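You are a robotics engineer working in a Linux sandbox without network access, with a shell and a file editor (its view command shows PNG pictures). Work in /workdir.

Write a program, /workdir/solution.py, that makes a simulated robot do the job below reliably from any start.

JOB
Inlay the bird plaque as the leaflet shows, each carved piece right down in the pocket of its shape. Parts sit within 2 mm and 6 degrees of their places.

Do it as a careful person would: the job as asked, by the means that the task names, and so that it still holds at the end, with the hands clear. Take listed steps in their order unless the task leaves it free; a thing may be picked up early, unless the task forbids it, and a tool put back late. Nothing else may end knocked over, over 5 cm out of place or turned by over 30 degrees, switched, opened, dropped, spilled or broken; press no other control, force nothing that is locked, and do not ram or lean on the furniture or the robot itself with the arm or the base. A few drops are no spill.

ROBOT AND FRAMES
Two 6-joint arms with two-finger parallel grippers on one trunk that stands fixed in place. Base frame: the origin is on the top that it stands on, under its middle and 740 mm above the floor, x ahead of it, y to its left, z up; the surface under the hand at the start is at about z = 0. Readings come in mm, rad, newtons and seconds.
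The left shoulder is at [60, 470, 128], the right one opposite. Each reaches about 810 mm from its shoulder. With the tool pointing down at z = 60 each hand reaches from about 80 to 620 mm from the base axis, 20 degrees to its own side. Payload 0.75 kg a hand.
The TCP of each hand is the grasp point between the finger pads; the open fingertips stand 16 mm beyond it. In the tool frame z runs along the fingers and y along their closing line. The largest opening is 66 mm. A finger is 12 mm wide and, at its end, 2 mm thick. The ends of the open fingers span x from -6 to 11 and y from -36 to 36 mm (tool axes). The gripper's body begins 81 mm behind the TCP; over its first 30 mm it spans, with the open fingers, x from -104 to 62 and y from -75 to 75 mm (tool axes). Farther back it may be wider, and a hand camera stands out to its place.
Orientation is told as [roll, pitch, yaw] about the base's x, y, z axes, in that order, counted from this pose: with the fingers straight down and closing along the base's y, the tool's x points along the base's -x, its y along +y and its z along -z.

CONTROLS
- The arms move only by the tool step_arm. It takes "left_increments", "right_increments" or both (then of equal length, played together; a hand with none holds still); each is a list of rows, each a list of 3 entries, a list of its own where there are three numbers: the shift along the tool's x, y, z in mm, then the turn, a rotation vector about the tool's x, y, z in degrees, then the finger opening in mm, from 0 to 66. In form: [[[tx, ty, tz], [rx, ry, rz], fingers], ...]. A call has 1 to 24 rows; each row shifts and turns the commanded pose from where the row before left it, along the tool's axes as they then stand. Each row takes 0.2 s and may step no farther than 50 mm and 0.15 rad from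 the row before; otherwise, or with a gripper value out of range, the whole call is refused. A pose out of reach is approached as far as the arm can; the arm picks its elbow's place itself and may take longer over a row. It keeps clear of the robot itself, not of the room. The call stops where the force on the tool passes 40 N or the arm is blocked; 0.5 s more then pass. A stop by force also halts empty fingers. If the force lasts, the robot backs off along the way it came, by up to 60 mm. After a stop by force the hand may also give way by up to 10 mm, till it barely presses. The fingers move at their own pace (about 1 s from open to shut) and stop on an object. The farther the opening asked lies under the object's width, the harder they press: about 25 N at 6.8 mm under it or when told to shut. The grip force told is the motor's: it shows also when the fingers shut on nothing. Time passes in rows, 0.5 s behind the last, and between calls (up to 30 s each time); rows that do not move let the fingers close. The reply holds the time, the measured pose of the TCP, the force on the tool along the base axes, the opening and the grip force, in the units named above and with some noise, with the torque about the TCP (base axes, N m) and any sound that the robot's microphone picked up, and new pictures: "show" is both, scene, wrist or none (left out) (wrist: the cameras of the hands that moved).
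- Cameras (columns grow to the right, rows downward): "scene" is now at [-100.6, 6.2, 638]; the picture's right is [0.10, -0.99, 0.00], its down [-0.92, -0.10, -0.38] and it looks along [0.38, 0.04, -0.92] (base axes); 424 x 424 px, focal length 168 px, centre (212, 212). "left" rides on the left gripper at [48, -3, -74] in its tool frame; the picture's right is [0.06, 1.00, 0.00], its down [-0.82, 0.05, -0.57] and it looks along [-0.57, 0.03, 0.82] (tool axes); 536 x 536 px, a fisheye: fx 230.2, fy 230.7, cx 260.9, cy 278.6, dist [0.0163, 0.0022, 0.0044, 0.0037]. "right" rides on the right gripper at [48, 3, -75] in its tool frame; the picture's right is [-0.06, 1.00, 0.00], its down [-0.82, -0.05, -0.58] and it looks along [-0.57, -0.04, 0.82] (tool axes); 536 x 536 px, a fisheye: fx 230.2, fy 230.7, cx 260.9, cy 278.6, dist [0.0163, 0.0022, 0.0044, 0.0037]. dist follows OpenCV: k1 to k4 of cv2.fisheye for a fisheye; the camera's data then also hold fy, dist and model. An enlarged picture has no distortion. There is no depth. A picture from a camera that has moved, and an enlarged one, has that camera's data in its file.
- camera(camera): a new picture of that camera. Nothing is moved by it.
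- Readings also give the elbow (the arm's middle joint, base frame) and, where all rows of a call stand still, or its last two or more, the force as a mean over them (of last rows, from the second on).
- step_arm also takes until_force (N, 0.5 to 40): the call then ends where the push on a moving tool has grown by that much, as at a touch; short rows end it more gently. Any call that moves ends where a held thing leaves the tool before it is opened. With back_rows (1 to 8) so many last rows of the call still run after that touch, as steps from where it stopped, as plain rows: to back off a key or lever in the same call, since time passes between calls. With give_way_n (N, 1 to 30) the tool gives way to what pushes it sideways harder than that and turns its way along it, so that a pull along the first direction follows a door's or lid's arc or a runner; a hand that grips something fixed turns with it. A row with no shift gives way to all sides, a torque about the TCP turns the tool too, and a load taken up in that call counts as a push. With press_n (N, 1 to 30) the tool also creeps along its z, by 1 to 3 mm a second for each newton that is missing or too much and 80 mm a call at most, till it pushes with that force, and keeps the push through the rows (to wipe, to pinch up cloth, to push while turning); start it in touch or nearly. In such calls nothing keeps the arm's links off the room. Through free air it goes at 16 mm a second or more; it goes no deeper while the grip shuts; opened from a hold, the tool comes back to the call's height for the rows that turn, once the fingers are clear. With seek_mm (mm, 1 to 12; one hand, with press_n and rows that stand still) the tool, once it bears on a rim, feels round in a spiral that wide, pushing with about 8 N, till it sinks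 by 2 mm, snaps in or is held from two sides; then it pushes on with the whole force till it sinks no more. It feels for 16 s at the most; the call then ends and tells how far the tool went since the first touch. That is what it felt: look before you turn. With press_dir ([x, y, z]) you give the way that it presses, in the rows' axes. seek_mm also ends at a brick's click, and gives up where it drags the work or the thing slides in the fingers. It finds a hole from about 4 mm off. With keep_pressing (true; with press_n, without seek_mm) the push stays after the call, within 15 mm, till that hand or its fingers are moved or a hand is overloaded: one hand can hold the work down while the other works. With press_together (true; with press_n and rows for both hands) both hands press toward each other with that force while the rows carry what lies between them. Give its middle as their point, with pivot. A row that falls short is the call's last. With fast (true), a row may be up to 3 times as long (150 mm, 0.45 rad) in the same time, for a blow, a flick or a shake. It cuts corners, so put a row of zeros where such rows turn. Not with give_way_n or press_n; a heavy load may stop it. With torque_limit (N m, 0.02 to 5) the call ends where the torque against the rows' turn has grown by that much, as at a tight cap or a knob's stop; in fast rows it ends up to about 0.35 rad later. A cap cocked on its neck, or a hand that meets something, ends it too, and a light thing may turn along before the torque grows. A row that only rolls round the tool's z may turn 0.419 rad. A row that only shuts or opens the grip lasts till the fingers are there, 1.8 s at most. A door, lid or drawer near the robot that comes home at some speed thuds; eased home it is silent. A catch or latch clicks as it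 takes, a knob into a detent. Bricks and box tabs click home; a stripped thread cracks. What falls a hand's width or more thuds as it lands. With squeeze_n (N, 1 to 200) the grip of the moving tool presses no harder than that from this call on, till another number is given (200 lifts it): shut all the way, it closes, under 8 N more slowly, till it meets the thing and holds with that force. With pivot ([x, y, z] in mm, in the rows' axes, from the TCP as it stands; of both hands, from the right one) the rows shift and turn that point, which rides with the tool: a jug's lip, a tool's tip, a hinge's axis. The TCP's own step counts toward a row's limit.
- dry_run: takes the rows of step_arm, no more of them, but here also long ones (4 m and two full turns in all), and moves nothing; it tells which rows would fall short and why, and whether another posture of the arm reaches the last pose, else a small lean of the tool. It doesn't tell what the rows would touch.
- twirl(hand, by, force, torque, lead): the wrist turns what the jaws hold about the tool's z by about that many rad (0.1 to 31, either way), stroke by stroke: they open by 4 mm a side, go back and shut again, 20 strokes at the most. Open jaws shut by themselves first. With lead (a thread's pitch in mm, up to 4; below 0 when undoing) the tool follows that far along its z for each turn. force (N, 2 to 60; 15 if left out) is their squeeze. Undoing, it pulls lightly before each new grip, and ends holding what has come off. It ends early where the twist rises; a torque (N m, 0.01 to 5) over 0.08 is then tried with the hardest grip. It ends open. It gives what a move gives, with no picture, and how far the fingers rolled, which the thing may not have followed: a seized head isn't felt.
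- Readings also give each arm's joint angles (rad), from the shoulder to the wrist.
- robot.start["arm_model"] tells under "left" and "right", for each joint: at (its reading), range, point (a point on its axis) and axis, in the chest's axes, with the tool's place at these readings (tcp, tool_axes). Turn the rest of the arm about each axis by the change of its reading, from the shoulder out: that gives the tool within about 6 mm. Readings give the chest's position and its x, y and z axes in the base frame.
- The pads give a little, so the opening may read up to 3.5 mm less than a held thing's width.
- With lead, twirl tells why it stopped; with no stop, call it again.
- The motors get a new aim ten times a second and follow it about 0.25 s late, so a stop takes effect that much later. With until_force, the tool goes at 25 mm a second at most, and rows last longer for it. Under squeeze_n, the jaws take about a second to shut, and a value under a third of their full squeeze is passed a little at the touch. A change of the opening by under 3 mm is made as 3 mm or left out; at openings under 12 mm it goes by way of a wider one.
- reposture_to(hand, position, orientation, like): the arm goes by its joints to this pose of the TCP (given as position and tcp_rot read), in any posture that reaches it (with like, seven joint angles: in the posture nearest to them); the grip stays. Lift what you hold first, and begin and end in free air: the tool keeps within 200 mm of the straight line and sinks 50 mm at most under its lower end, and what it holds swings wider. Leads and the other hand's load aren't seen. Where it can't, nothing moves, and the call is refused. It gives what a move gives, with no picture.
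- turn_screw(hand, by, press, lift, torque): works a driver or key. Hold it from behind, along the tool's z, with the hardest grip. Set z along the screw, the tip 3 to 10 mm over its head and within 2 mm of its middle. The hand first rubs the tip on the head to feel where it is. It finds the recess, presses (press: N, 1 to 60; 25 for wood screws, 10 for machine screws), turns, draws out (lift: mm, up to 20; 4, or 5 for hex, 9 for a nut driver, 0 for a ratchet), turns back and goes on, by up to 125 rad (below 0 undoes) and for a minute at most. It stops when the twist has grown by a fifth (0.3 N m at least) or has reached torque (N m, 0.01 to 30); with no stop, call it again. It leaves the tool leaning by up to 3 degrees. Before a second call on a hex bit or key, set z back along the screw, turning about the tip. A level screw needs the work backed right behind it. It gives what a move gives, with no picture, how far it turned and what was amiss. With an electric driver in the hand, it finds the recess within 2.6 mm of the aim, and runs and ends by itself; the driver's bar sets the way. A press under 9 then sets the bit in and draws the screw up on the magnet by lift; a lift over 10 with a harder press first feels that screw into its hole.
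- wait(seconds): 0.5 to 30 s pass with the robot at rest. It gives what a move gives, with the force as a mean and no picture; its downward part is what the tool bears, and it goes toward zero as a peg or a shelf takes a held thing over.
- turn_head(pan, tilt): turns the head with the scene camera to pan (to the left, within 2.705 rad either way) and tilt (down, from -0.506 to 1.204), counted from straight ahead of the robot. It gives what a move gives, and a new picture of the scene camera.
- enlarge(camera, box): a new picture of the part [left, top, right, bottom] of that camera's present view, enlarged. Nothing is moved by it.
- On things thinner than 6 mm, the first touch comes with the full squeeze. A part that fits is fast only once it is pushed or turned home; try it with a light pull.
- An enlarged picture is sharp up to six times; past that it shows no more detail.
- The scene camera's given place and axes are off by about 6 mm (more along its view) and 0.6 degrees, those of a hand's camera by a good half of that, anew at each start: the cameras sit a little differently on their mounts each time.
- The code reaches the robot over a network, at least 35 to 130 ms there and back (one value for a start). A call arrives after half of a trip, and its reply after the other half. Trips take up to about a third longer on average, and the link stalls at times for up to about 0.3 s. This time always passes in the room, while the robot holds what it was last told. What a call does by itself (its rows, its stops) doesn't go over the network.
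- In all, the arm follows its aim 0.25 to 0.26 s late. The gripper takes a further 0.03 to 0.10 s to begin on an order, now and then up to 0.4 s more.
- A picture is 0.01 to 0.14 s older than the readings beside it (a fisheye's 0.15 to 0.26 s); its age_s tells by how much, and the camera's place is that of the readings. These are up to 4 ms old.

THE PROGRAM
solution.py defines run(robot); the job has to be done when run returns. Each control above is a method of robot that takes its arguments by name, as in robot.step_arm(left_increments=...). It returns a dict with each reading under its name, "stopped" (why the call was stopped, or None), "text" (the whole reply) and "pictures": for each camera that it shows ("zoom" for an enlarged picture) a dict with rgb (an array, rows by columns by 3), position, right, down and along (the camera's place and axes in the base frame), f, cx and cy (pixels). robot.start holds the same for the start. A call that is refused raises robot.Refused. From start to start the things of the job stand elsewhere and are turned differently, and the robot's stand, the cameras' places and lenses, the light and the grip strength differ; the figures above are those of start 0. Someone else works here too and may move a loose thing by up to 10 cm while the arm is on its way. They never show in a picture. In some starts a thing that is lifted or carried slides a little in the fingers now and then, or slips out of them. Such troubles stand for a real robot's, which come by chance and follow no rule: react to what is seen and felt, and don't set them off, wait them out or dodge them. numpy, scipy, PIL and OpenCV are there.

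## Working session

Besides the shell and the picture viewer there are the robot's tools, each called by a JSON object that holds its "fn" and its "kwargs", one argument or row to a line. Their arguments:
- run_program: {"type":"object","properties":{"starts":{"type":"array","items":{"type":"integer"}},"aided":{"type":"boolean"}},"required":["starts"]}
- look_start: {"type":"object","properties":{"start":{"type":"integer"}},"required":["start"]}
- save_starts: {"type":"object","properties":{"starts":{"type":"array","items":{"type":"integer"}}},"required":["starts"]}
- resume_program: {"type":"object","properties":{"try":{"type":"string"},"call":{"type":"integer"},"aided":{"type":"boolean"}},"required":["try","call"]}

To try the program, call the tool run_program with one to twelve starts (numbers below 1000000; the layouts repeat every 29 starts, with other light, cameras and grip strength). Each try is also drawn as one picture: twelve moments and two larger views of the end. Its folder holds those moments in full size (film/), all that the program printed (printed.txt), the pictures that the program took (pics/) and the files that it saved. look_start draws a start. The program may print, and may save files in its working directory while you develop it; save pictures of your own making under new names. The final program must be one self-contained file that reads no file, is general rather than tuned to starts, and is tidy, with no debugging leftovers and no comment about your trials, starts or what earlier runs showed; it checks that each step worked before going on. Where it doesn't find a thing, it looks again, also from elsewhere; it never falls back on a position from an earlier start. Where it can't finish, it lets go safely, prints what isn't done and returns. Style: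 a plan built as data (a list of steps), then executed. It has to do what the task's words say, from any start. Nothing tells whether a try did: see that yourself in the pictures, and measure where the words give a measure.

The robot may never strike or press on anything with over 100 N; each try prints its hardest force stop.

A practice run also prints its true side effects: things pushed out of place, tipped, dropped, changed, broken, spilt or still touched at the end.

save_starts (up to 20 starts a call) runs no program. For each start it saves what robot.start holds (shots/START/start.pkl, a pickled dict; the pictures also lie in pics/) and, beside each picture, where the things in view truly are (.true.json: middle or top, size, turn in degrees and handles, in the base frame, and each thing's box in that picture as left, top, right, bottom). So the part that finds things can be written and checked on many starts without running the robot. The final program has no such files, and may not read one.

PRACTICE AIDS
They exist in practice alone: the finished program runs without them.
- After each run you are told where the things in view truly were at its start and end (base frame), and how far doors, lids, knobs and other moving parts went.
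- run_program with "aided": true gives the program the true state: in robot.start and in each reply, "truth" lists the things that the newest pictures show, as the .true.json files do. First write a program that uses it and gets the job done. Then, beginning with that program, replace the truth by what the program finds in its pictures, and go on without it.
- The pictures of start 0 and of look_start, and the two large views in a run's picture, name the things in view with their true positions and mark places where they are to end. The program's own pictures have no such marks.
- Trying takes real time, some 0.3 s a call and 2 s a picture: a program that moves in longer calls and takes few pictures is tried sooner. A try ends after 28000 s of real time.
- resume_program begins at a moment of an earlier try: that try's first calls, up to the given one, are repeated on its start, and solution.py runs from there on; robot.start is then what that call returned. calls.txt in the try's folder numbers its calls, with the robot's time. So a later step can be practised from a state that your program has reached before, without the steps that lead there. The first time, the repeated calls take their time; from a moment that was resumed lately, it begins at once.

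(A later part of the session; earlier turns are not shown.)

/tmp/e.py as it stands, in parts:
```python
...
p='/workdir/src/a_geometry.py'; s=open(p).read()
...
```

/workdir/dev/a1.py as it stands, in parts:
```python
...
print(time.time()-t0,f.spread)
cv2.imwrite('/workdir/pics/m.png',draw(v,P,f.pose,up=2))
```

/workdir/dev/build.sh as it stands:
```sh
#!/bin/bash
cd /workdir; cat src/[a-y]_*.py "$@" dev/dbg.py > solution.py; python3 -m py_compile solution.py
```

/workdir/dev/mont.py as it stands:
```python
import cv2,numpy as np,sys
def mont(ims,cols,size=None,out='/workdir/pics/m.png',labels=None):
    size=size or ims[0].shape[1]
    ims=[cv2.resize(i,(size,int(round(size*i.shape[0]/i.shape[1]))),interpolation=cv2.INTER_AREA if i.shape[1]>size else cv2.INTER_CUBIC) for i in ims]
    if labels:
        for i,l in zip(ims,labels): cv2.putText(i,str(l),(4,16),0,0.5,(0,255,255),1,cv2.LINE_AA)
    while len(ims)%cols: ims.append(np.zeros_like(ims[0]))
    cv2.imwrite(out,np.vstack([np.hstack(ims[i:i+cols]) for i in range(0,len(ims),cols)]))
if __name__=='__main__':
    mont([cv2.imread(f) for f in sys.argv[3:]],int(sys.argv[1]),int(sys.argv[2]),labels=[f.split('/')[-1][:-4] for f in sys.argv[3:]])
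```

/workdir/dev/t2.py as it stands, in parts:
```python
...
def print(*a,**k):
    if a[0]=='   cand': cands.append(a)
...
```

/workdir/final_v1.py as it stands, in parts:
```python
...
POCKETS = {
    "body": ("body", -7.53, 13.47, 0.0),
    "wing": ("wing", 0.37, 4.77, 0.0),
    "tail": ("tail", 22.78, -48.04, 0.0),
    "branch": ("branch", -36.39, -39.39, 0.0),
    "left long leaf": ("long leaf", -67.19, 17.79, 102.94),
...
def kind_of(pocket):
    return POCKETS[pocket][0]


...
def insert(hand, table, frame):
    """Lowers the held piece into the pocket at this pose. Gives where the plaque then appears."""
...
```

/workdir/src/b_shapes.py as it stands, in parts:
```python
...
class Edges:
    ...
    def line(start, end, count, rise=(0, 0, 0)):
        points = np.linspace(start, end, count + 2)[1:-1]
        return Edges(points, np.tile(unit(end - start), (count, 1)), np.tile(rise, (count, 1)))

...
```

```bash
cd /workdir; ls runs/025_start89 runs/025_start89/film; cat runs/025_start89/printed.txt; head -c 1500 runs/025_start89/calls.txt; cat dev/sum.py
```

```text
runs/025_start89:
calls.txt
film
film.png
pics
printed.txt
solution.py

runs/025_start89/film:
00_0s.png
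01_39s.png
02_64s.png
03_103s.png
04_130s.png
05_183s.png
06_227s.png
07_319s.png
08_394s.png
09_546s.png
10_639s.png
11_714s.png
Done: every piece is inlaid.
1 1.0 s step_arm
2 3.4 s step_arm
3 4.4 s step_arm
4 6.8 s step_arm
5 6.9 s enlarge
6 7.0 s enlarge
7 7.1 s enlarge
8 12.9 s step_arm
9 14.3 s step_arm
10 15.3 s step_arm
11 15.4 s enlarge
12 18.1 s step_arm
13 18.1 s camera
14 22.2 s step_arm
15 22.4 s camera
16 28.0 s step_arm
17 28.1 s camera
18 31.7 s step_arm
19 31.8 s camera
20 33.1 s step_arm
21 36.5 s step_arm
22 37.5 s step_arm
23 38.9 s step_arm
24 39.9 s step_arm
25 40.0 s enlarge
26 42.9 s step_arm
27 43.0 s camera
28 47.2 s step_arm
29 47.3 s camera
30 53.0 s step_arm
31 53.1 s camera
32 56.8 s step_arm
33 56.9 s camera
34 58.2 s step_arm
35 61.6 s step_arm
36 64.2 s step_arm
37 64.3 s enlarge
38 66.6 s step_arm
39 67.6 s step_arm
40 67.7 s enlarge
41 68.9 s step_arm
42 70.1 s step_arm
43 71.1 s step_arm
44 72.5 s step_arm
45 73.9 s step_arm
46 74.0 s enlarge
47 77.7 s step_arm
48 77.8 s enlarge
49 77.9 s camera
50 79.6 s step_arm
51 80.6 s step_arm
52 80.7 s camera
53 82.2 s step_arm
54 83.2 s step_arm
55 84.4 s step_arm
56 84.5 s enlarge
57 84.6 s camera
58 85.9 s step_arm
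59 86.9 s step_arm
60 87.9 s step_arm
61 88.0 s camera
62 89.0 s step_arm
63 90.1 s step_arm
64 91.1 s step_arm
65 91.2 s camera
66 92.5 s step_arm
67 93.7 s step_arm
68 95.0 s step_arm
69 96.2 s step_arm
70 97.2 s step_arm
71 98.2 s step_arm
72 98.3 s camera
73 98.5 s enlarge
74 103.4 s step_arm
75 103.5 s enlarge
76 105.6 s step_arm
77 106.6 s step_arm
78 107.8 s step_arm
79 107.9 s enlarge
80 109.3 s step_arm
81 110.5 s step_arm
82 111.9 s"""per insertion: tries (steps), result"""
import sys,re
for run in sys.argv[1:]:
    print('##',run); line=''
    for l in open(f'/workdir/runs/{run}/log.txt'):
        n,_,t=l.strip().partition(' '); t=t.strip()
        if t.startswith('====='): 
            if line: print(line)
            line=n+' '+t[6:]+':'
        elif t.startswith('grip'): w=t.split(); line+=f' <{w[1][0]}{w[3]} w{w[5]}>'
        elif t.startswith('lower'):
            w=t.split()
            if w[1]=='0': line+=' T'
            line=re.sub(r' T[^ ]*$',' T%s@%.1f'%(w[1],float(w[4])),line)
        elif t.startswith('RESULT'): line+=' R'+t[t.index('['):t.index(' t ')]
        elif t.startswith('Looking'): line+=' !'+n+' '+t[19:29]
        elif t.startswith('relay'): line+=' relay'
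    print(line)
```

View /workdir/runs/025_start89/film.png

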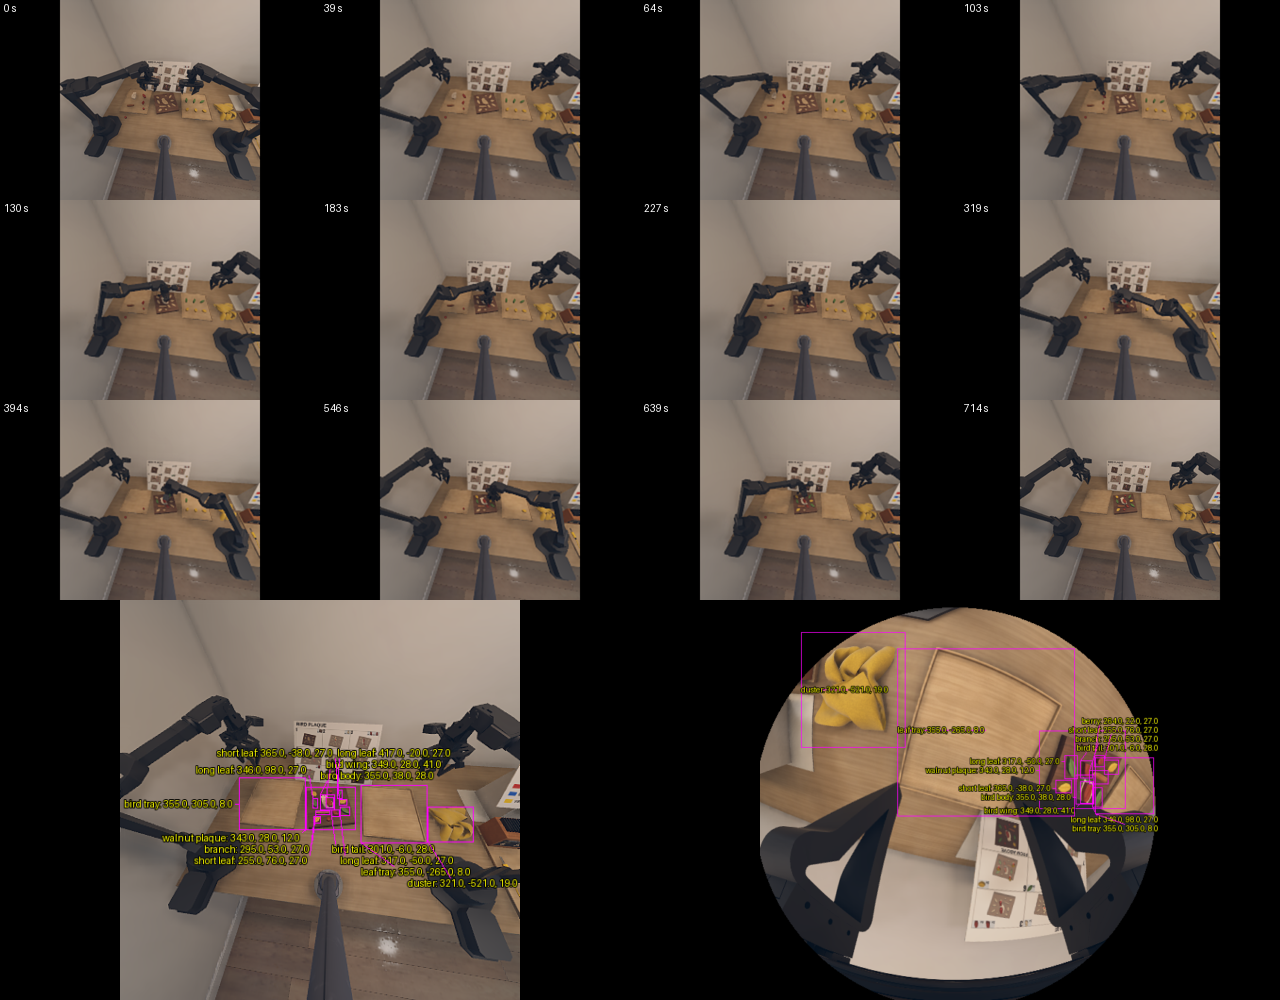

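```bash
cd /workdir; cat > /tmp/m.py <<'EOF'
import numpy as np, re, sys
sys.path.insert(0,'/workdir')
T={
89:"343 28 -77|355 38 28 -77|349 28 41 -77|301 -6 28 -77|295 53 27 -85|317 -50 27 143|346 98 27 -62|417 -20 27 -111|399 108 27 -42|365 -38 27 -157|255 76 27 49|264 22 27 0|423 25 27 0",
93:"313 35 -82|327 45 28 -82|319 35 41 -82|269 4 28 -82|269 63 27 -90|322 104 27 -66|384 -19 27 -116|280 -41 27 138|376 111 27 -47|331 -32 27 -162|230 91 27 43|234 35 27 0|394 26 27 0",
101:"350 32 -81|364 42 28 -81|357 32 41 -81|306 1 28 -81|305 61 27 -89|358 101 27 -65|422 -21 27 -116|318 -45 27 139|368 -35 27 -161|412 108 27 -46|266 86 27 44|271 32 27 0|431 24 27 0",
102:"342 24 -20|339 40 28 -20|344 30 41 -20|348 -28 28 -20|295 -1 27 -28|285 65 27 -5|422 61 27 -54|393 -41 27 -160|305 116 27 15|409 8 27 -100|254 -22 27 105|304 -45 27 0|387 91 27 0",
105:"320 11 -82|333 21 28 -82|325 12 41 -82|276 -20 28 -82|275 39 27 -90|328 80 27 -66|390 -43 27 -117|288 -65 27 138|382 86 27 -47|337 -57 27 -162|237 66 27 43|240 11 27 0|400 2 27 0",
108:"293 30 -107|309 33 28 -107|298 28 41 -107|240 21 28 -107|265 75 27 -115|231 -24 27 113|333 -49 27 -142|331 89 27 -92|382 71 27 -73|242 116 27 19|279 -39 27 173|222 65 27 0|362 -12 27 0",
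111:"359 13 -14|355 30 28 -14|361 20 41 -13|371 -38 28 -13|315 -17 27 -22|298 47 27 1|435 59 27 -48|416 -45 27 -155|313 100 27 21|429 4 27 -94|276 -43 27 111|329 -60 27 0|397 84 27 0",
112:"346 9 -177|354 -6 28 -177|345 2 41 -178|319 56 28 -177|379 51 27 175|273 49 27 43|286 -55 27 148|414 -6 27 -162|415 -61 27 -143|277 -2 27 103|409 86 27 -52|354 87 27 0|329 -70 27 0",
115:"343 24 -95|358 30 28 -95|348 23 41 -95|293 5 28 -96|306 63 27 -103|399 -45 27 -130|293 -41 27 125|367 89 27 -81|422 83 27 -62|344 -46 27 -176|275 98 27 30|266 43 27 0|418 -3 27 0",
116:"318 22 -77|331 33 28 -77|324 23 41 -77|277 -13 28 -77|271 47 27 -86|321 91 27 -62|392 -26 27 -112|292 -56 27 143|375 103 27 -43|341 -44 27 -158|231 71 27 48|240 16 27 0|398 19 27 0"}
import final_v1 as S
names=list(S.POCKETS); kinds=["body","wing","tail","branch"]+["long leaf"]*3+["short leaf"]*3+["berry"]*2
rel={}
for st,t in T.items():
    r=[list(map(float,x.split())) for x in t.split('|')]; px,py,pa=r[0]
    for k,(x,y,z,a) in zip(kinds,r[1:]):
        c,s=np.cos(np.radians(pa)),np.sin(np.radians(pa)); u=(c*(x-px)+s*(y-py), -s*(x-px)+c*(y-py))
        n=min((n for n in names if S.kind_of(n)==k),key=lambda n:np.hypot(u[0]-S.POCKETS[n][1],u[1]-S.POCKETS[n][2]))
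        rel.setdefault(n,[]).append((*u,z,(a-pa+180)%360-180))
for n,v in rel.items():
    v=np.array(v); m=v.mean(0)
    print(f"{n:18}",len(v),m.round(1),S.POCKETS[n][1:],'max dev mm %.1f'%np.hypot(*(v-m)[:,:2].T).max(),'' if 'berry' in n else 'deg %.1f'%np.abs(v-m)[:,3].max(), set(v[:,2]))
EOF
python3 /tmp/m.py; for s in 89 93 101 102 105 108 111 112 115 116; do ls runs/025_start$s/pics/*.png | tail -1; done
```

```text
body               10 [-7.7 14.8 28.   0. ] (-7.53, 13.47, 0.0) max dev mm 1.1 deg 0.0 {np.float64(28.0)}
wing               10 [ 0.6  6.1 41.   0. ] (0.37, 4.77, 0.0) max dev mm 1.3 deg 1.0 {np.float64(41.0)}
tail               10 [ 24.1 -47.8  28.    0. ] (22.78, -48.04, 0.0) max dev mm 1.3 deg 1.0 {np.float64(28.0)}
branch             10 [-35.  -40.1  27.   -8.1] (-36.39, -39.39, 0.0) max dev mm 1.3 deg 0.9 {np.float64(27.0)}
lower long leaf    10 [  70.2  -43.2   27.  -140.1] (69.23, -42.2, -52.17) max dev mm 1.4 deg 0.9 {np.float64(27.0)}
left long leaf     10 [-67.2  18.5  27.   15.2] (-67.19, 17.79, 102.94) max dev mm 1.0 deg 1.2 {np.float64(27.0)}
upper long leaf    10 [ 63.3  61.9  27.  -34.6] (62.34, 61.27, 52.9) max dev mm 1.3 deg 0.6 {np.float64(27.0)}
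upper short leaf   10 [-65.7  73.2  27.   34.5] (-66.1, 72.52, 126.59) max dev mm 1.3 deg 1.5 {np.float64(27.0)}
right short leaf   10 [ 69.4   7.5  27.  -80.2] (68.55, 7.86, 11.61) max dev mm 1.2 deg 0.8 {np.float64(27.0)}
lower short leaf   10 [-66.9 -74.2  27.  125.2] (-66.57, -74.13, -143.31) max dev mm 1.0 deg 0.8 {np.float64(27.0)}
lower berry        10 [-11.9 -78.1  27.   81.2] (-12.01, -77.99, 0.0) max dev mm 1.3  {np.float64(27.0)}
upper berry        10 [20.3 78.  27.  81.2] (19.97, 77.91, 0.0) max dev mm 1.0  {np.float64(27.0)}
runs/025_start89/pics/719_zoom.png
runs/025_start93/pics/569_zoom.png
runs/025_start101/pics/637_zoom.png
runs/025_start102/pics/561_zoom.png
runs/025_start105/pics/586_zoom.png
runs/025_start108/pics/644_zoom.png
runs/025_start111/pics/590_zoom.png
runs/025_start112/pics/568_zoom.png
runs/025_start115/pics/626_zoom.png
runs/025_start116/pics/637_zoom.png
```

```bash
cd /workdir; cat > /tmp/g.py <<'EOF'
import glob, cv2, numpy as np
ims=[]
for s in (89,93,101,102,105,108,111,112,115,116):
    f=sorted(glob.glob(f'/workdir/runs/025_start{s}/pics/*_zoom.png'),key=lambda p:int(p.split('/')[-1].split('_')[0]))[-1]
    im=cv2.resize(cv2.imread(f),(380,380),interpolation=cv2.INTER_AREA); cv2.putText(im,str(s),(5,20),0,0.7,(0,255,255),2); ims.append(im)
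ims+= [np.zeros_like(ims[0])]*2
cv2.imwrite('/workdir/pics/ends025.png',np.vstack([np.hstack(ims[i:i+4]) for i in (0,4,8)]))
EOF
python3 /tmp/g.py; cat > /tmp/p.py <<'EOF'
import glob, cv2, json, numpy as np, sys
sys.path.insert(0,'/workdir')
import final_v1 as S
d='/workdir/runs/025_start89/pics/'
prev=None
for f in sorted(glob.glob(d+'*.png'),key=lambda p:int(p.split('/')[-1].split('_')[0])):
    if f.endswith(('left.png','right.png')): print(f.split('/')[-1][:-4],end=' ')
EOF
python3 /tmp/p.py; cat runs/025_start89/pics/719_zoom.json
```

```text
000_left 000_right 016_left 018_left 021_left 023_left 033_right 036_right 039_right 041_right 061_left 064_left 070_left 074_left 079_left 087_left 105_left 107_left 110_left 115_left 119_left 124_left 128_left 132_left 139_left 162_left 164_left 169_left 174_left 178_left 182_left 187_left 191_left 195_left 200_left 208_left 213_left 217_left 221_left 229_left 233_left 237_left 241_left 246_left 253_left 271_left 274_left 278_left 282_left 286_left 291_left 295_left 301_left 321_right 324_right 328_right 332_right 337_right 342_right 346_right 352_right 356_right 360_right 368_right 372_right 376_right 380_right 387_right 407_right 410_right 415_right 419_right 424_right 428_right 436_right 460_right 463_right 467_right 471_right 475_right 479_right 485_right 501_right 504_right 510_right 514_right 518_right 522_right 529_right 547_right 550_right 555_right 559_right 563_right 568_right 573_right 593_right 596_right 601_right 605_right 612_right 635_left 638_left 643_left 647_left 656_left 673_left 675_left 681_left 685_left 689_left 693_left 697_left 701_left 705_left 711_left {"position": [-84.6, 9.2, 653.5], "right": [0.1205, -0.9927, 0.0], "down": [-0.8083, -0.0981, -0.5805], "along": [0.5762, 0.07, -0.8143], "f": 987.2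, "cx": 164.9, "cy": 182.6, "age_s": 0.043}
```

View /workdir/pics/ends025.png

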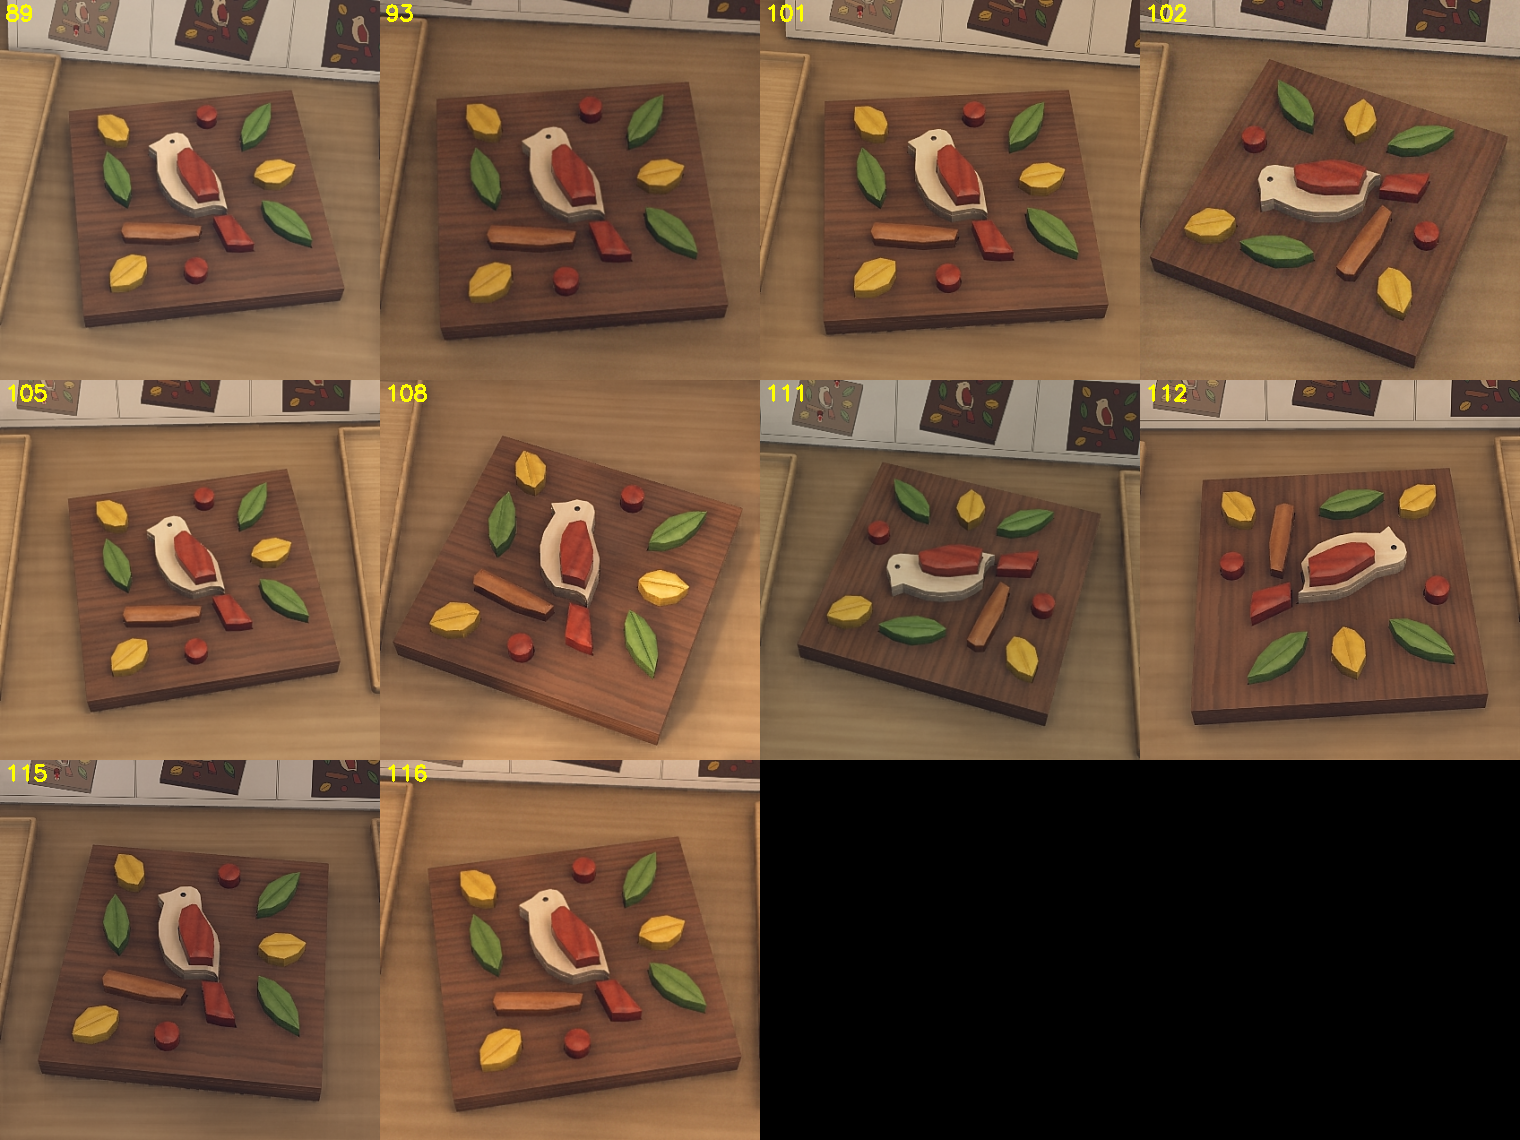

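```bash
cd /workdir; cat > /tmp/p.py <<'EOF'
import glob, cv2, json, numpy as np, sys
ims=[]
for f in sorted(glob.glob('/workdir/runs/025_start89/film/*.png')):
    im=cv2.imread(f); print(im.shape,end=' ')
    h=im.shape[0]; c=im[int(h*0.42):int(h*0.62),int(h*0.43):int(h*0.63)]
    c=cv2.resize(c,(340,340),interpolation=cv2.INTER_CUBIC); cv2.putText(c,f.split('/')[-1][:-4],(5,20),0,0.7,(0,255,255),2)
    cv2.line(c,(170,0),(170,340),(255,255,0),1); cv2.line(c,(0,170),(340,170),(255,255,0),1)
    ims.append(c)
cv2.imwrite('/workdir/pics/m.png',np.vstack([np.hstack(ims[i:i+4]) for i in (0,4,8)]))
EOF
python3 /tmp/p.py
```

```text
(400, 640, 3) (400, 640, 3) (400, 640, 3) (400, 640, 3) (400, 640, 3) (400, 640, 3) (400, 640, 3) (400, 640, 3) (400, 640, 3) (400, 640, 3) (400, 640, 3) (400, 640, 3) 
```

View /workdir/pics/m.png

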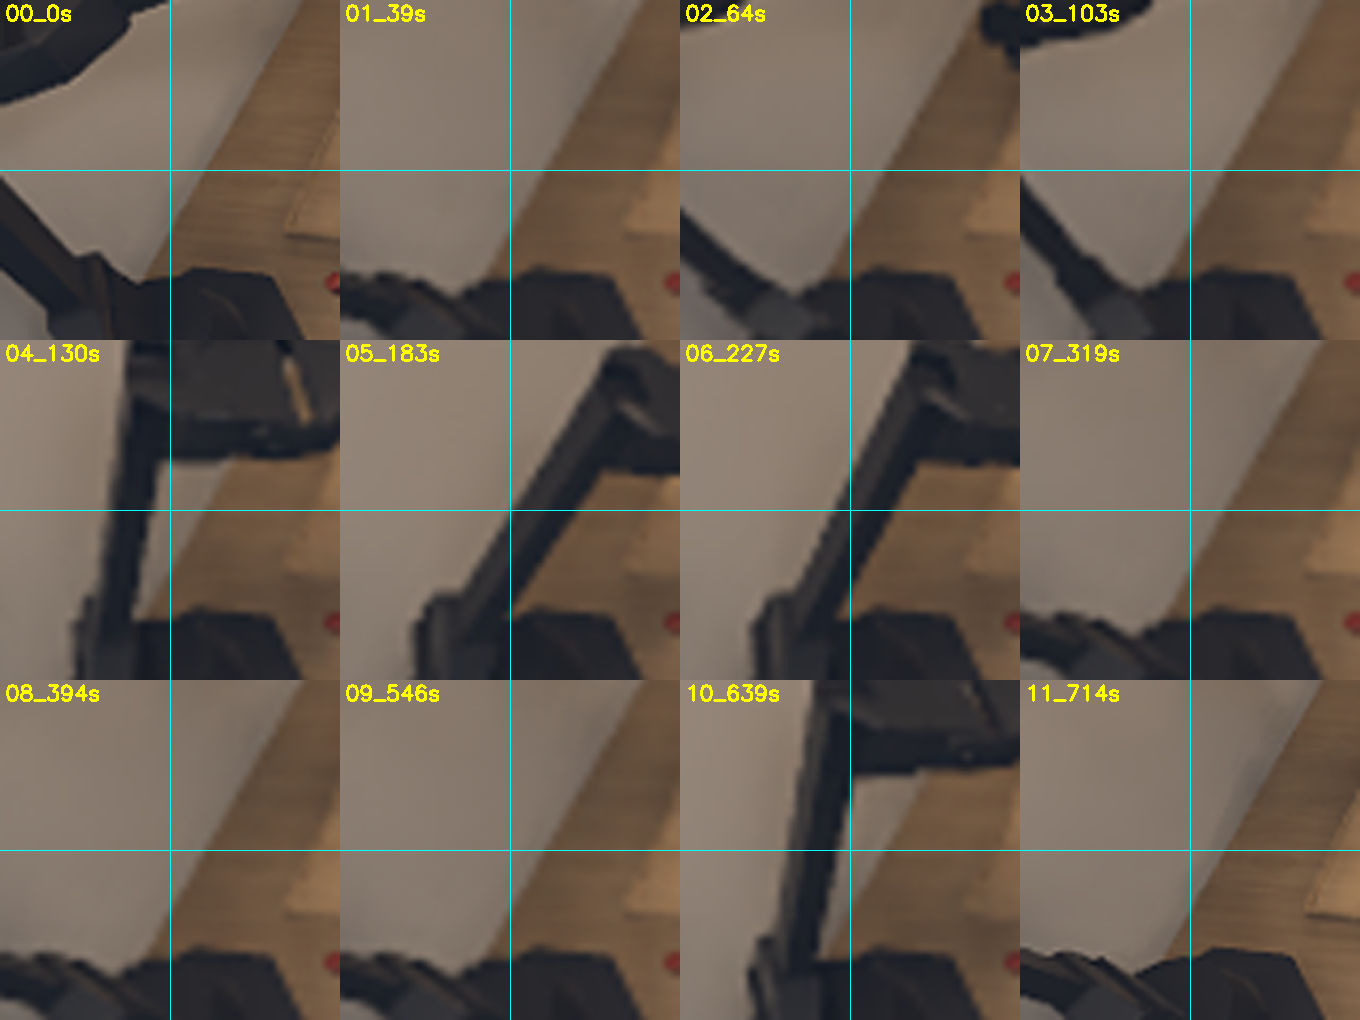

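```bash
cd /workdir; dev/build.sh; cat dev/lg.sh; cat dev/show.py | head -50
```

```text
lg () 
{ 
    awk -v a=$2 -v b=$3 '{n=substr($1,2)+0} n>=a&&n<=b' runs/$1/log.txt | grep -v "cand\|fit survey\|fit plaque" | cut -c1-${4:-130}
}
"""show.py cols size RUN n n ... RUN n ... : pictures with the recorded fits drawn (np = plain)"""
import sys,pickle,glob,cv2,numpy as np,functools
sys.path.insert(0,'/workdir/dev')
from mont import mont
@functools.cache
def load(run):
    C,N=pickle.load(open(f'/workdir/runs/{run}/log.pkl','rb'))
    P=[p for n,k,o in C for p in o.get('pictures',{}).values()]
    fs=sorted((f for f in glob.glob(f'/workdir/runs/{run}/pics/*.png') if '/000_' not in f),key=lambda f:int(f.split('/')[-1].split('_')[0]))
    return C,N,{int(p['tag'].split('_')[0]):(p,f) for p,f in zip(P,fs)}
def pic(run,n):
    p,f=load(run)[2][n]; return dict(p,rgb=cv2.imread(f)[...,::-1].copy())
def picture(run,n,up=2,plain=False):
    im=pic(run,n)['rgb'][...,::-1]; g=min(2.2,150/max(30,np.percentile(im,70)))
    im=cv2.resize(np.clip(im*g,0,255).astype(np.uint8),None,fx=up,fy=up,interpolation=cv2.INTER_CUBIC); lab=f'{run[4:]} {n}'
    for k,N in enumerate([N for N in load(run)[1] if N['tag'] and int(N['tag'].split('_')[0])==n]):
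        lab+=' %s %.2f'%(N['what'],N['support'])
        if not plain:
          for u,v in (N['px']+.5)*up-.5:
            if abs(u)<5000 and abs(v)<5000: cv2.circle(im,(int(u*16),int(v*16)),18,[(255,255,0),(255,0,255),(0,255,0)][k%3],-1,cv2.LINE_AA,4)
    return im,lab
if __name__=='__main__':
    cols,size=int(sys.argv[1]),int(sys.argv[2]); ims=[];labs=[]
    for a in sys.argv[3:]:
        if 'start' in a: run=a; continue
        im,l=picture(run,int(a.rstrip('p')),plain=a.endswith('p')); ims.append(im); labs.append(l)
    mont(ims,cols,size,labels=labs)
```

{"fn": "run_program", "kwargs": {
  "starts": [89,101,108,111,115],
  "aided": true
}}

```text
start 89: the program ran to its end; ended at 650 s after 585 calls; force stops 0; side effects: none; picture: runs/026_start89/film.png
truly, at the start (base frame, mm): walnut plaque middle [351.0, 16.0, 12.0], turned -74.0 degrees; bird body middle [401.0, 350.0, 16.0], turned -102.0 degrees; bird wing middle [411.0, 245.0, 15.0], turned -65.0 degrees; bird tail middle [325.0, 234.0, 16.0], turned -125.0 degrees; branch middle [282.0, 351.0, 15.0], turned -80.0 degrees; long leaf middle [401.0, -187.0, 15.0], turned -90.0 degrees; long leaf middle [400.0, -264.0, 15.0], turned -105.0 degrees; long leaf middle [400.0, -340.0, 15.0], turned -150.0 degrees; short leaf middle [296.0, -188.0, 15.0], turned -120.0 degrees; short leaf middle [296.0, -263.0, 15.0], turned -80.0 degrees; short leaf middle [296.0, -338.0, 15.0], turned -25.0 degrees; berry middle [160.0, 354.0, 9.0], turned 99.0 degrees; berry middle [260.0, 215.0, 15.0], turned -90.0 degrees; leaf tray middle [355.0, -265.0, 8.0], turned -90.0 degrees; bird tray middle [355.0, 305.0, 8.0], turned -90.0 degrees; leaflet middle [600.0, 20.0, 133.0], turned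 -90.0 degrees
truly, at the end (base frame, mm): walnut plaque middle [350.0, 15.0, 12.0], turned -73.0 degrees; bird body middle [362.0, 28.0, 28.0], turned -73.0 degrees; bird wing middle [357.0, 18.0, 41.0], turned -73.0 degrees; bird tail middle [312.0, -21.0, 28.0], turned -73.0 degrees; branch middle [302.0, 38.0, 27.0], turned -81.0 degrees; long leaf middle [428.0, -27.0, 27.0], turned -108.0 degrees; long leaf middle [348.0, 86.0, 27.0], turned -58.0 degrees; long leaf middle [329.0, -64.0, 27.0], turned 147.0 degrees; short leaf middle [402.0, 99.0, 27.0], turned -38.0 degrees; short leaf middle [377.0, -49.0, 27.0], turned -153.0 degrees; short leaf middle [260.0, 58.0, 27.0], turned 52.0 degrees; berry middle [272.0, 4.0, 27.0], turned -35.0 degrees; berry middle [431.0, 19.0, 27.0], turned -134.0 degrees; bird tray middle [355.0, 305.0, 8.0], turned -90.0 degrees; leaf tray middle [355.0, -265.0, 8.0], turned -90.0 degrees; duster middle [321.0, -521.0, 19.0], its own corners [[269.0, -541.0, 7.0], [227.0, -470.0, 1.0], [316.0, -547.0, 44.0], [369.0, -599.0, 1.0]], 21% lying open
#252 Looking again: the long leaf is not where it was.
#585 Done: every piece is inlaid.

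start 101: the program ran to its end; ended at 589 s after 557 calls; force stops 0; side effects: none; picture: runs/026_start101/film.png
truly, at the start (base frame, mm): walnut plaque middle [350.0, 32.0, 12.0], turned -81.0 degrees; bird body middle [401.0, 350.0, 16.0], turned -102.0 degrees; bird wing middle [411.0, 246.0, 15.0], turned -65.0 degrees; bird tail middle [325.0, 234.0, 16.0], turned -125.0 degrees; branch middle [281.0, 351.0, 15.0], turned -80.0 degrees; long leaf middle [401.0, -187.0, 15.0], turned -90.0 degrees; long leaf middle [400.0, -263.0, 15.0], turned -105.0 degrees; long leaf middle [400.0, -340.0, 15.0], turned -150.0 degrees; short leaf middle [296.0, -188.0, 15.0], turned -120.0 degrees; short leaf middle [296.0, -263.0, 15.0], turned -80.0 degrees; short leaf middle [296.0, -338.0, 15.0], turned -25.0 degrees; berry middle [243.0, 372.0, 15.0], turned 41.0 degrees; berry middle [260.0, 215.0, 15.0], turned -90.0 degrees; leaf tray middle [355.0, -265.0, 8.0], turned -90.0 degrees; bird tray middle [355.0, 305.0, 8.0], turned -90.0 degrees; leaflet middle [620.0, -8.0, 133.0], turned -91.0 degrees
truly, at the end (base frame, mm): walnut plaque middle [350.0, 32.0, 12.0], turned -81.0 degrees; bird body middle [364.0, 42.0, 28.0], turned -81.0 degrees; bird wing middle [356.0, 32.0, 41.0], turned -81.0 degrees; bird tail middle [307.0, 0.0, 28.0], turned -81.0 degrees; branch middle [305.0, 60.0, 27.0], turned -89.0 degrees; long leaf middle [357.0, 101.0, 27.0], turned -66.0 degrees; long leaf middle [421.0, -20.0, 27.0], turned -115.0 degrees; long leaf middle [319.0, -44.0, 27.0], turned 139.0 degrees; short leaf middle [368.0, -35.0, 27.0], turned -161.0 degrees; short leaf middle [411.0, 109.0, 27.0], turned -46.0 degrees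; short leaf middle [266.0, 86.0, 27.0], turned 43.0 degrees; berry middle [271.0, 31.0, 27.0], turned 35.0 degrees; bird tray middle [355.0, 305.0, 8.0], turned -90.0 degrees; leaf tray middle [355.0, -265.0, 8.0], turned -90.0 degrees; duster middle [321.0, -521.0, 19.0], its own corners [[269.0, -541.0, 7.0], [227.0, -470.0, 1.0], [317.0, -547.0, 44.0], [369.0, -599.0, 1.0]], 21% lying open; yellow plug middle [142.0, -655.0, 21.0], turned -90.0 degrees
#557 Done: every piece is inlaid.

start 108: the program ran to its end; ended at 606 s after 564 calls; force stops 0; side effects: none; picture: runs/026_start108/film.png
truly, at the start (base frame, mm): walnut plaque middle [293.0, 30.0, 12.0], turned -107.0 degrees; bird body middle [401.0, 350.0, 16.0], turned -102.0 degrees; bird wing middle [411.0, 246.0, 15.0], turned -65.0 degrees; bird tail middle [325.0, 234.0, 16.0], turned -125.0 degrees; branch middle [281.0, 351.0, 15.0], turned -80.0 degrees; long leaf middle [401.0, -187.0, 15.0], turned -90.0 degrees; long leaf middle [400.0, -263.0, 15.0], turned -105.0 degrees; long leaf middle [400.0, -340.0, 15.0], turned -150.0 degrees; short leaf middle [296.0, -188.0, 15.0], turned -120.0 degrees; short leaf middle [296.0, -263.0, 15.0], turned -80.0 degrees; short leaf middle [296.0, -338.0, 15.0], turned -25.0 degrees; berry middle [225.0, 382.0, 15.0], turned -90.0 degrees; berry middle [260.0, 215.0, 15.0], turned -90.0 degrees; leaf tray middle [355.0, -265.0, 8.0], turned -90.0 degrees; bird tray middle [355.0, 305.0, 8.0], turned -90.0 degrees; leaflet middle [616.0, 26.0, 133.0], turned -90.0 degrees
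truly, at the end (base frame, mm): walnut plaque middle [292.0, 28.0, 12.0], turned -106.0 degrees; bird body middle [308.0, 32.0, 28.0], turned -106.0 degrees; bird wing middle [298.0, 26.0, 41.0], turned -107.0 degrees; bird tail middle [240.0, 19.0, 28.0], turned -106.0 degrees; branch middle [264.0, 73.0, 27.0], turned -114.0 degrees; long leaf middle [231.0, -27.0, 27.0], turned 114.0 degrees; long leaf middle [334.0, -50.0, 27.0], turned -141.0 degrees; long leaf middle [330.0, 88.0, 27.0], turned -91.0 degrees; short leaf middle [381.0, 71.0, 27.0], turned -72.0 degrees; short leaf middle [240.0, 113.0, 27.0], turned 18.0 degrees; short leaf middle [281.0, -40.0, 27.0], turned 174.0 degrees; berry middle [221.0, 62.0, 27.0], turned -151.0 degrees; berry middle [361.0, -12.0, 27.0], turned -106.0 degrees; bird tray middle [352.0, 306.0, 8.0], turned -90.0 degrees; leaf tray middle [355.0, -265.0, 8.0], turned -90.0 degrees; duster middle [321.0, -521.0, 19.0], its own corners [[269.0, -541.0, 7.0], [227.0, -470.0, 1.0], [317.0, -547.0, 44.0], [369.0, -599.0, 1.0]], 21% lying open
#564 Done: every piece is inlaid.

start 111: the program ran to its end; ended at 577 s after 540 calls; force stops 0; side effects: none; picture: runs/026_start111/film.png
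truly, at the start (base frame, mm): walnut plaque middle [359.0, 13.0, 12.0], turned -14.0 degrees; bird body middle [401.0, 350.0, 16.0], turned -102.0 degrees; bird wing middle [411.0, 245.0, 15.0], turned -65.0 degrees; bird tail middle [325.0, 234.0, 16.0], turned -125.0 degrees; branch middle [282.0, 351.0, 15.0], turned -80.0 degrees; long leaf middle [401.0, -187.0, 15.0], turned -90.0 degrees; long leaf middle [400.0, -264.0, 15.0], turned -105.0 degrees; long leaf middle [400.0, -340.0, 15.0], turned -150.0 degrees; short leaf middle [296.0, -188.0, 15.0], turned -120.0 degrees; short leaf middle [296.0, -263.0, 15.0], turned -80.0 degrees; short leaf middle [296.0, -338.0, 15.0], turned -25.0 degrees; berry middle [235.0, 366.0, 15.0], turned -179.0 degrees; berry middle [260.0, 215.0, 15.0], turned -90.0 degrees; leaf tray middle [355.0, -265.0, 8.0], turned -90.0 degrees; bird tray middle [355.0, 305.0, 8.0], turned -90.0 degrees; leaflet middle [614.0, 13.0, 133.0], turned -91.0 degrees
truly, at the end (base frame, mm): walnut plaque middle [358.0, 12.0, 12.0], turned -14.0 degrees; bird body middle [354.0, 29.0, 28.0], turned -14.0 degrees; bird wing middle [360.0, 19.0, 41.0], turned -13.0 degrees; bird tail middle [371.0, -40.0, 28.0], turned -13.0 degrees; branch middle [315.0, -18.0, 27.0], turned -22.0 degrees; long leaf middle [297.0, 45.0, 27.0], turned 1.0 degrees; long leaf middle [433.0, 57.0, 27.0], turned -48.0 degrees; long leaf middle [415.0, -46.0, 27.0], turned -154.0 degrees; short leaf middle [312.0, 99.0, 27.0], turned 20.0 degrees; short leaf middle [427.0, 3.0, 27.0], turned -94.0 degrees; short leaf middle [276.0, -44.0, 27.0], turned 112.0 degrees; berry middle [328.0, -61.0, 27.0], turned -72.0 degrees; berry middle [396.0, 83.0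, 27.0], turned -134.0 degrees; bird tray middle [355.0, 305.0, 8.0], turned -90.0 degrees; leaf tray middle [355.0, -265.0, 8.0], turned -90.0 degrees; duster middle [321.0, -521.0, 19.0], its own corners [[269.0, -541.0, 7.0], [227.0, -470.0, 1.0], [316.0, -547.0, 44.0], [369.0, -599.0, 1.0]], 21% lying open
#540 Done: every piece is inlaid.

start 115: the program ran to its end; ended at 1150 s after 869 calls; force stops 0; side effects: none; picture: runs/026_start115/film.png
truly, at the start (base frame, mm): walnut plaque middle [343.0, 24.0, 12.0], turned -95.0 degrees; bird body middle [401.0, 350.0, 16.0], turned -102.0 degrees; bird wing middle [411.0, 245.0, 15.0], turned -65.0 degrees; bird tail middle [325.0, 234.0, 16.0], turned -125.0 degrees; branch middle [282.0, 351.0, 15.0], turned -80.0 degrees; long leaf middle [401.0, -187.0, 15.0], turned -90.0 degrees; long leaf middle [400.0, -264.0, 15.0], turned -105.0 degrees; long leaf middle [400.0, -340.0, 15.0], turned -150.0 degrees; short leaf middle [296.0, -188.0, 15.0], turned -120.0 degrees; short leaf middle [296.0, -263.0, 15.0], turned -80.0 degrees; short leaf middle [296.0, -338.0, 15.0], turned -25.0 degrees; berry middle [225.0, 380.0, 15.0], turned -144.0 degrees; berry middle [260.0, 215.0, 15.0], turned -90.0 degrees; leaf tray middle [355.0, -265.0, 8.0], turned -90.0 degrees; bird tray middle [355.0, 305.0, 8.0], turned -90.0 degrees; leaflet middle [618.0, 17.0, 133.0], turned -91.0 degrees
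truly, at the end (base frame, mm): walnut plaque middle [342.0, 24.0, 12.0], turned -95.0 degrees; bird body middle [358.0, 31.0, 28.0], turned -95.0 degrees; bird wing middle [349.0, 24.0, 41.0], turned -95.0 degrees; bird tail middle [293.0, 4.0, 28.0], turned -95.0 degrees; branch middle [306.0, 63.0, 27.0], turned -104.0 degrees; long leaf middle [367.0, 89.0, 27.0], turned -80.0 degrees; long leaf middle [293.0, -42.0, 27.0], turned 124.0 degrees; long leaf middle [399.0, -44.0, 27.0], turned -130.0 degrees; short leaf middle [421.0, 83.0, 27.0], turned -61.0 degrees; short leaf middle [344.0, -46.0, 27.0], turned -176.0 degrees; short leaf middle [275.0, 98.0, 27.0], turned 30.0 degrees; berry middle [266.0, 43.0, 27.0], turned 103.0 degrees; bird tray middle [355.0, 305.0, 8.0], turned -90.0 degrees; leaf tray middle [356.0, -265.0, 8.0], turned -90.0 degrees; duster middle [321.0, -521.0, 19.0], its own corners [[269.0, -541.0, 7.0], [227.0, -470.0, 1.0], [316.0, -547.0, 44.0], [369.0, -599.0, 1.0]], 21% lying open
#252 STOP right stopped in row 1 (right hand): the held thing left the tool; the commanded pose is now the measured one [-4.  0.  1.]
#252 Looking again: the hand was stopped with the long leaf.
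#280 Looking again: the hand was stopped with the long leaf.
#314 Looking again: the hand was stopped at the long leaf.
#321 Looking again: the long leaf is not where it was.
#337 Looking again: it is not clear how the long leaf lies.
#351 Looking again: the long leaf is not where it was.
#367 Looking again: it is not clear how the long leaf lies.
#383 Looking again: it is not clear how the long leaf lies.
#409 Looking again: the hand was stopped with the long leaf.
#431 Looking again: the long leaf is not where it was.
#438 Looking again: the long leaf is not where it was.
#471 STOP lag right [-21.   1. -29.]
#471 Looking again: the hand was stopped with the long leaf.
#503 Looking again: it is not clear how the long leaf lies.
#869 Done: every piece is inlaid.
```

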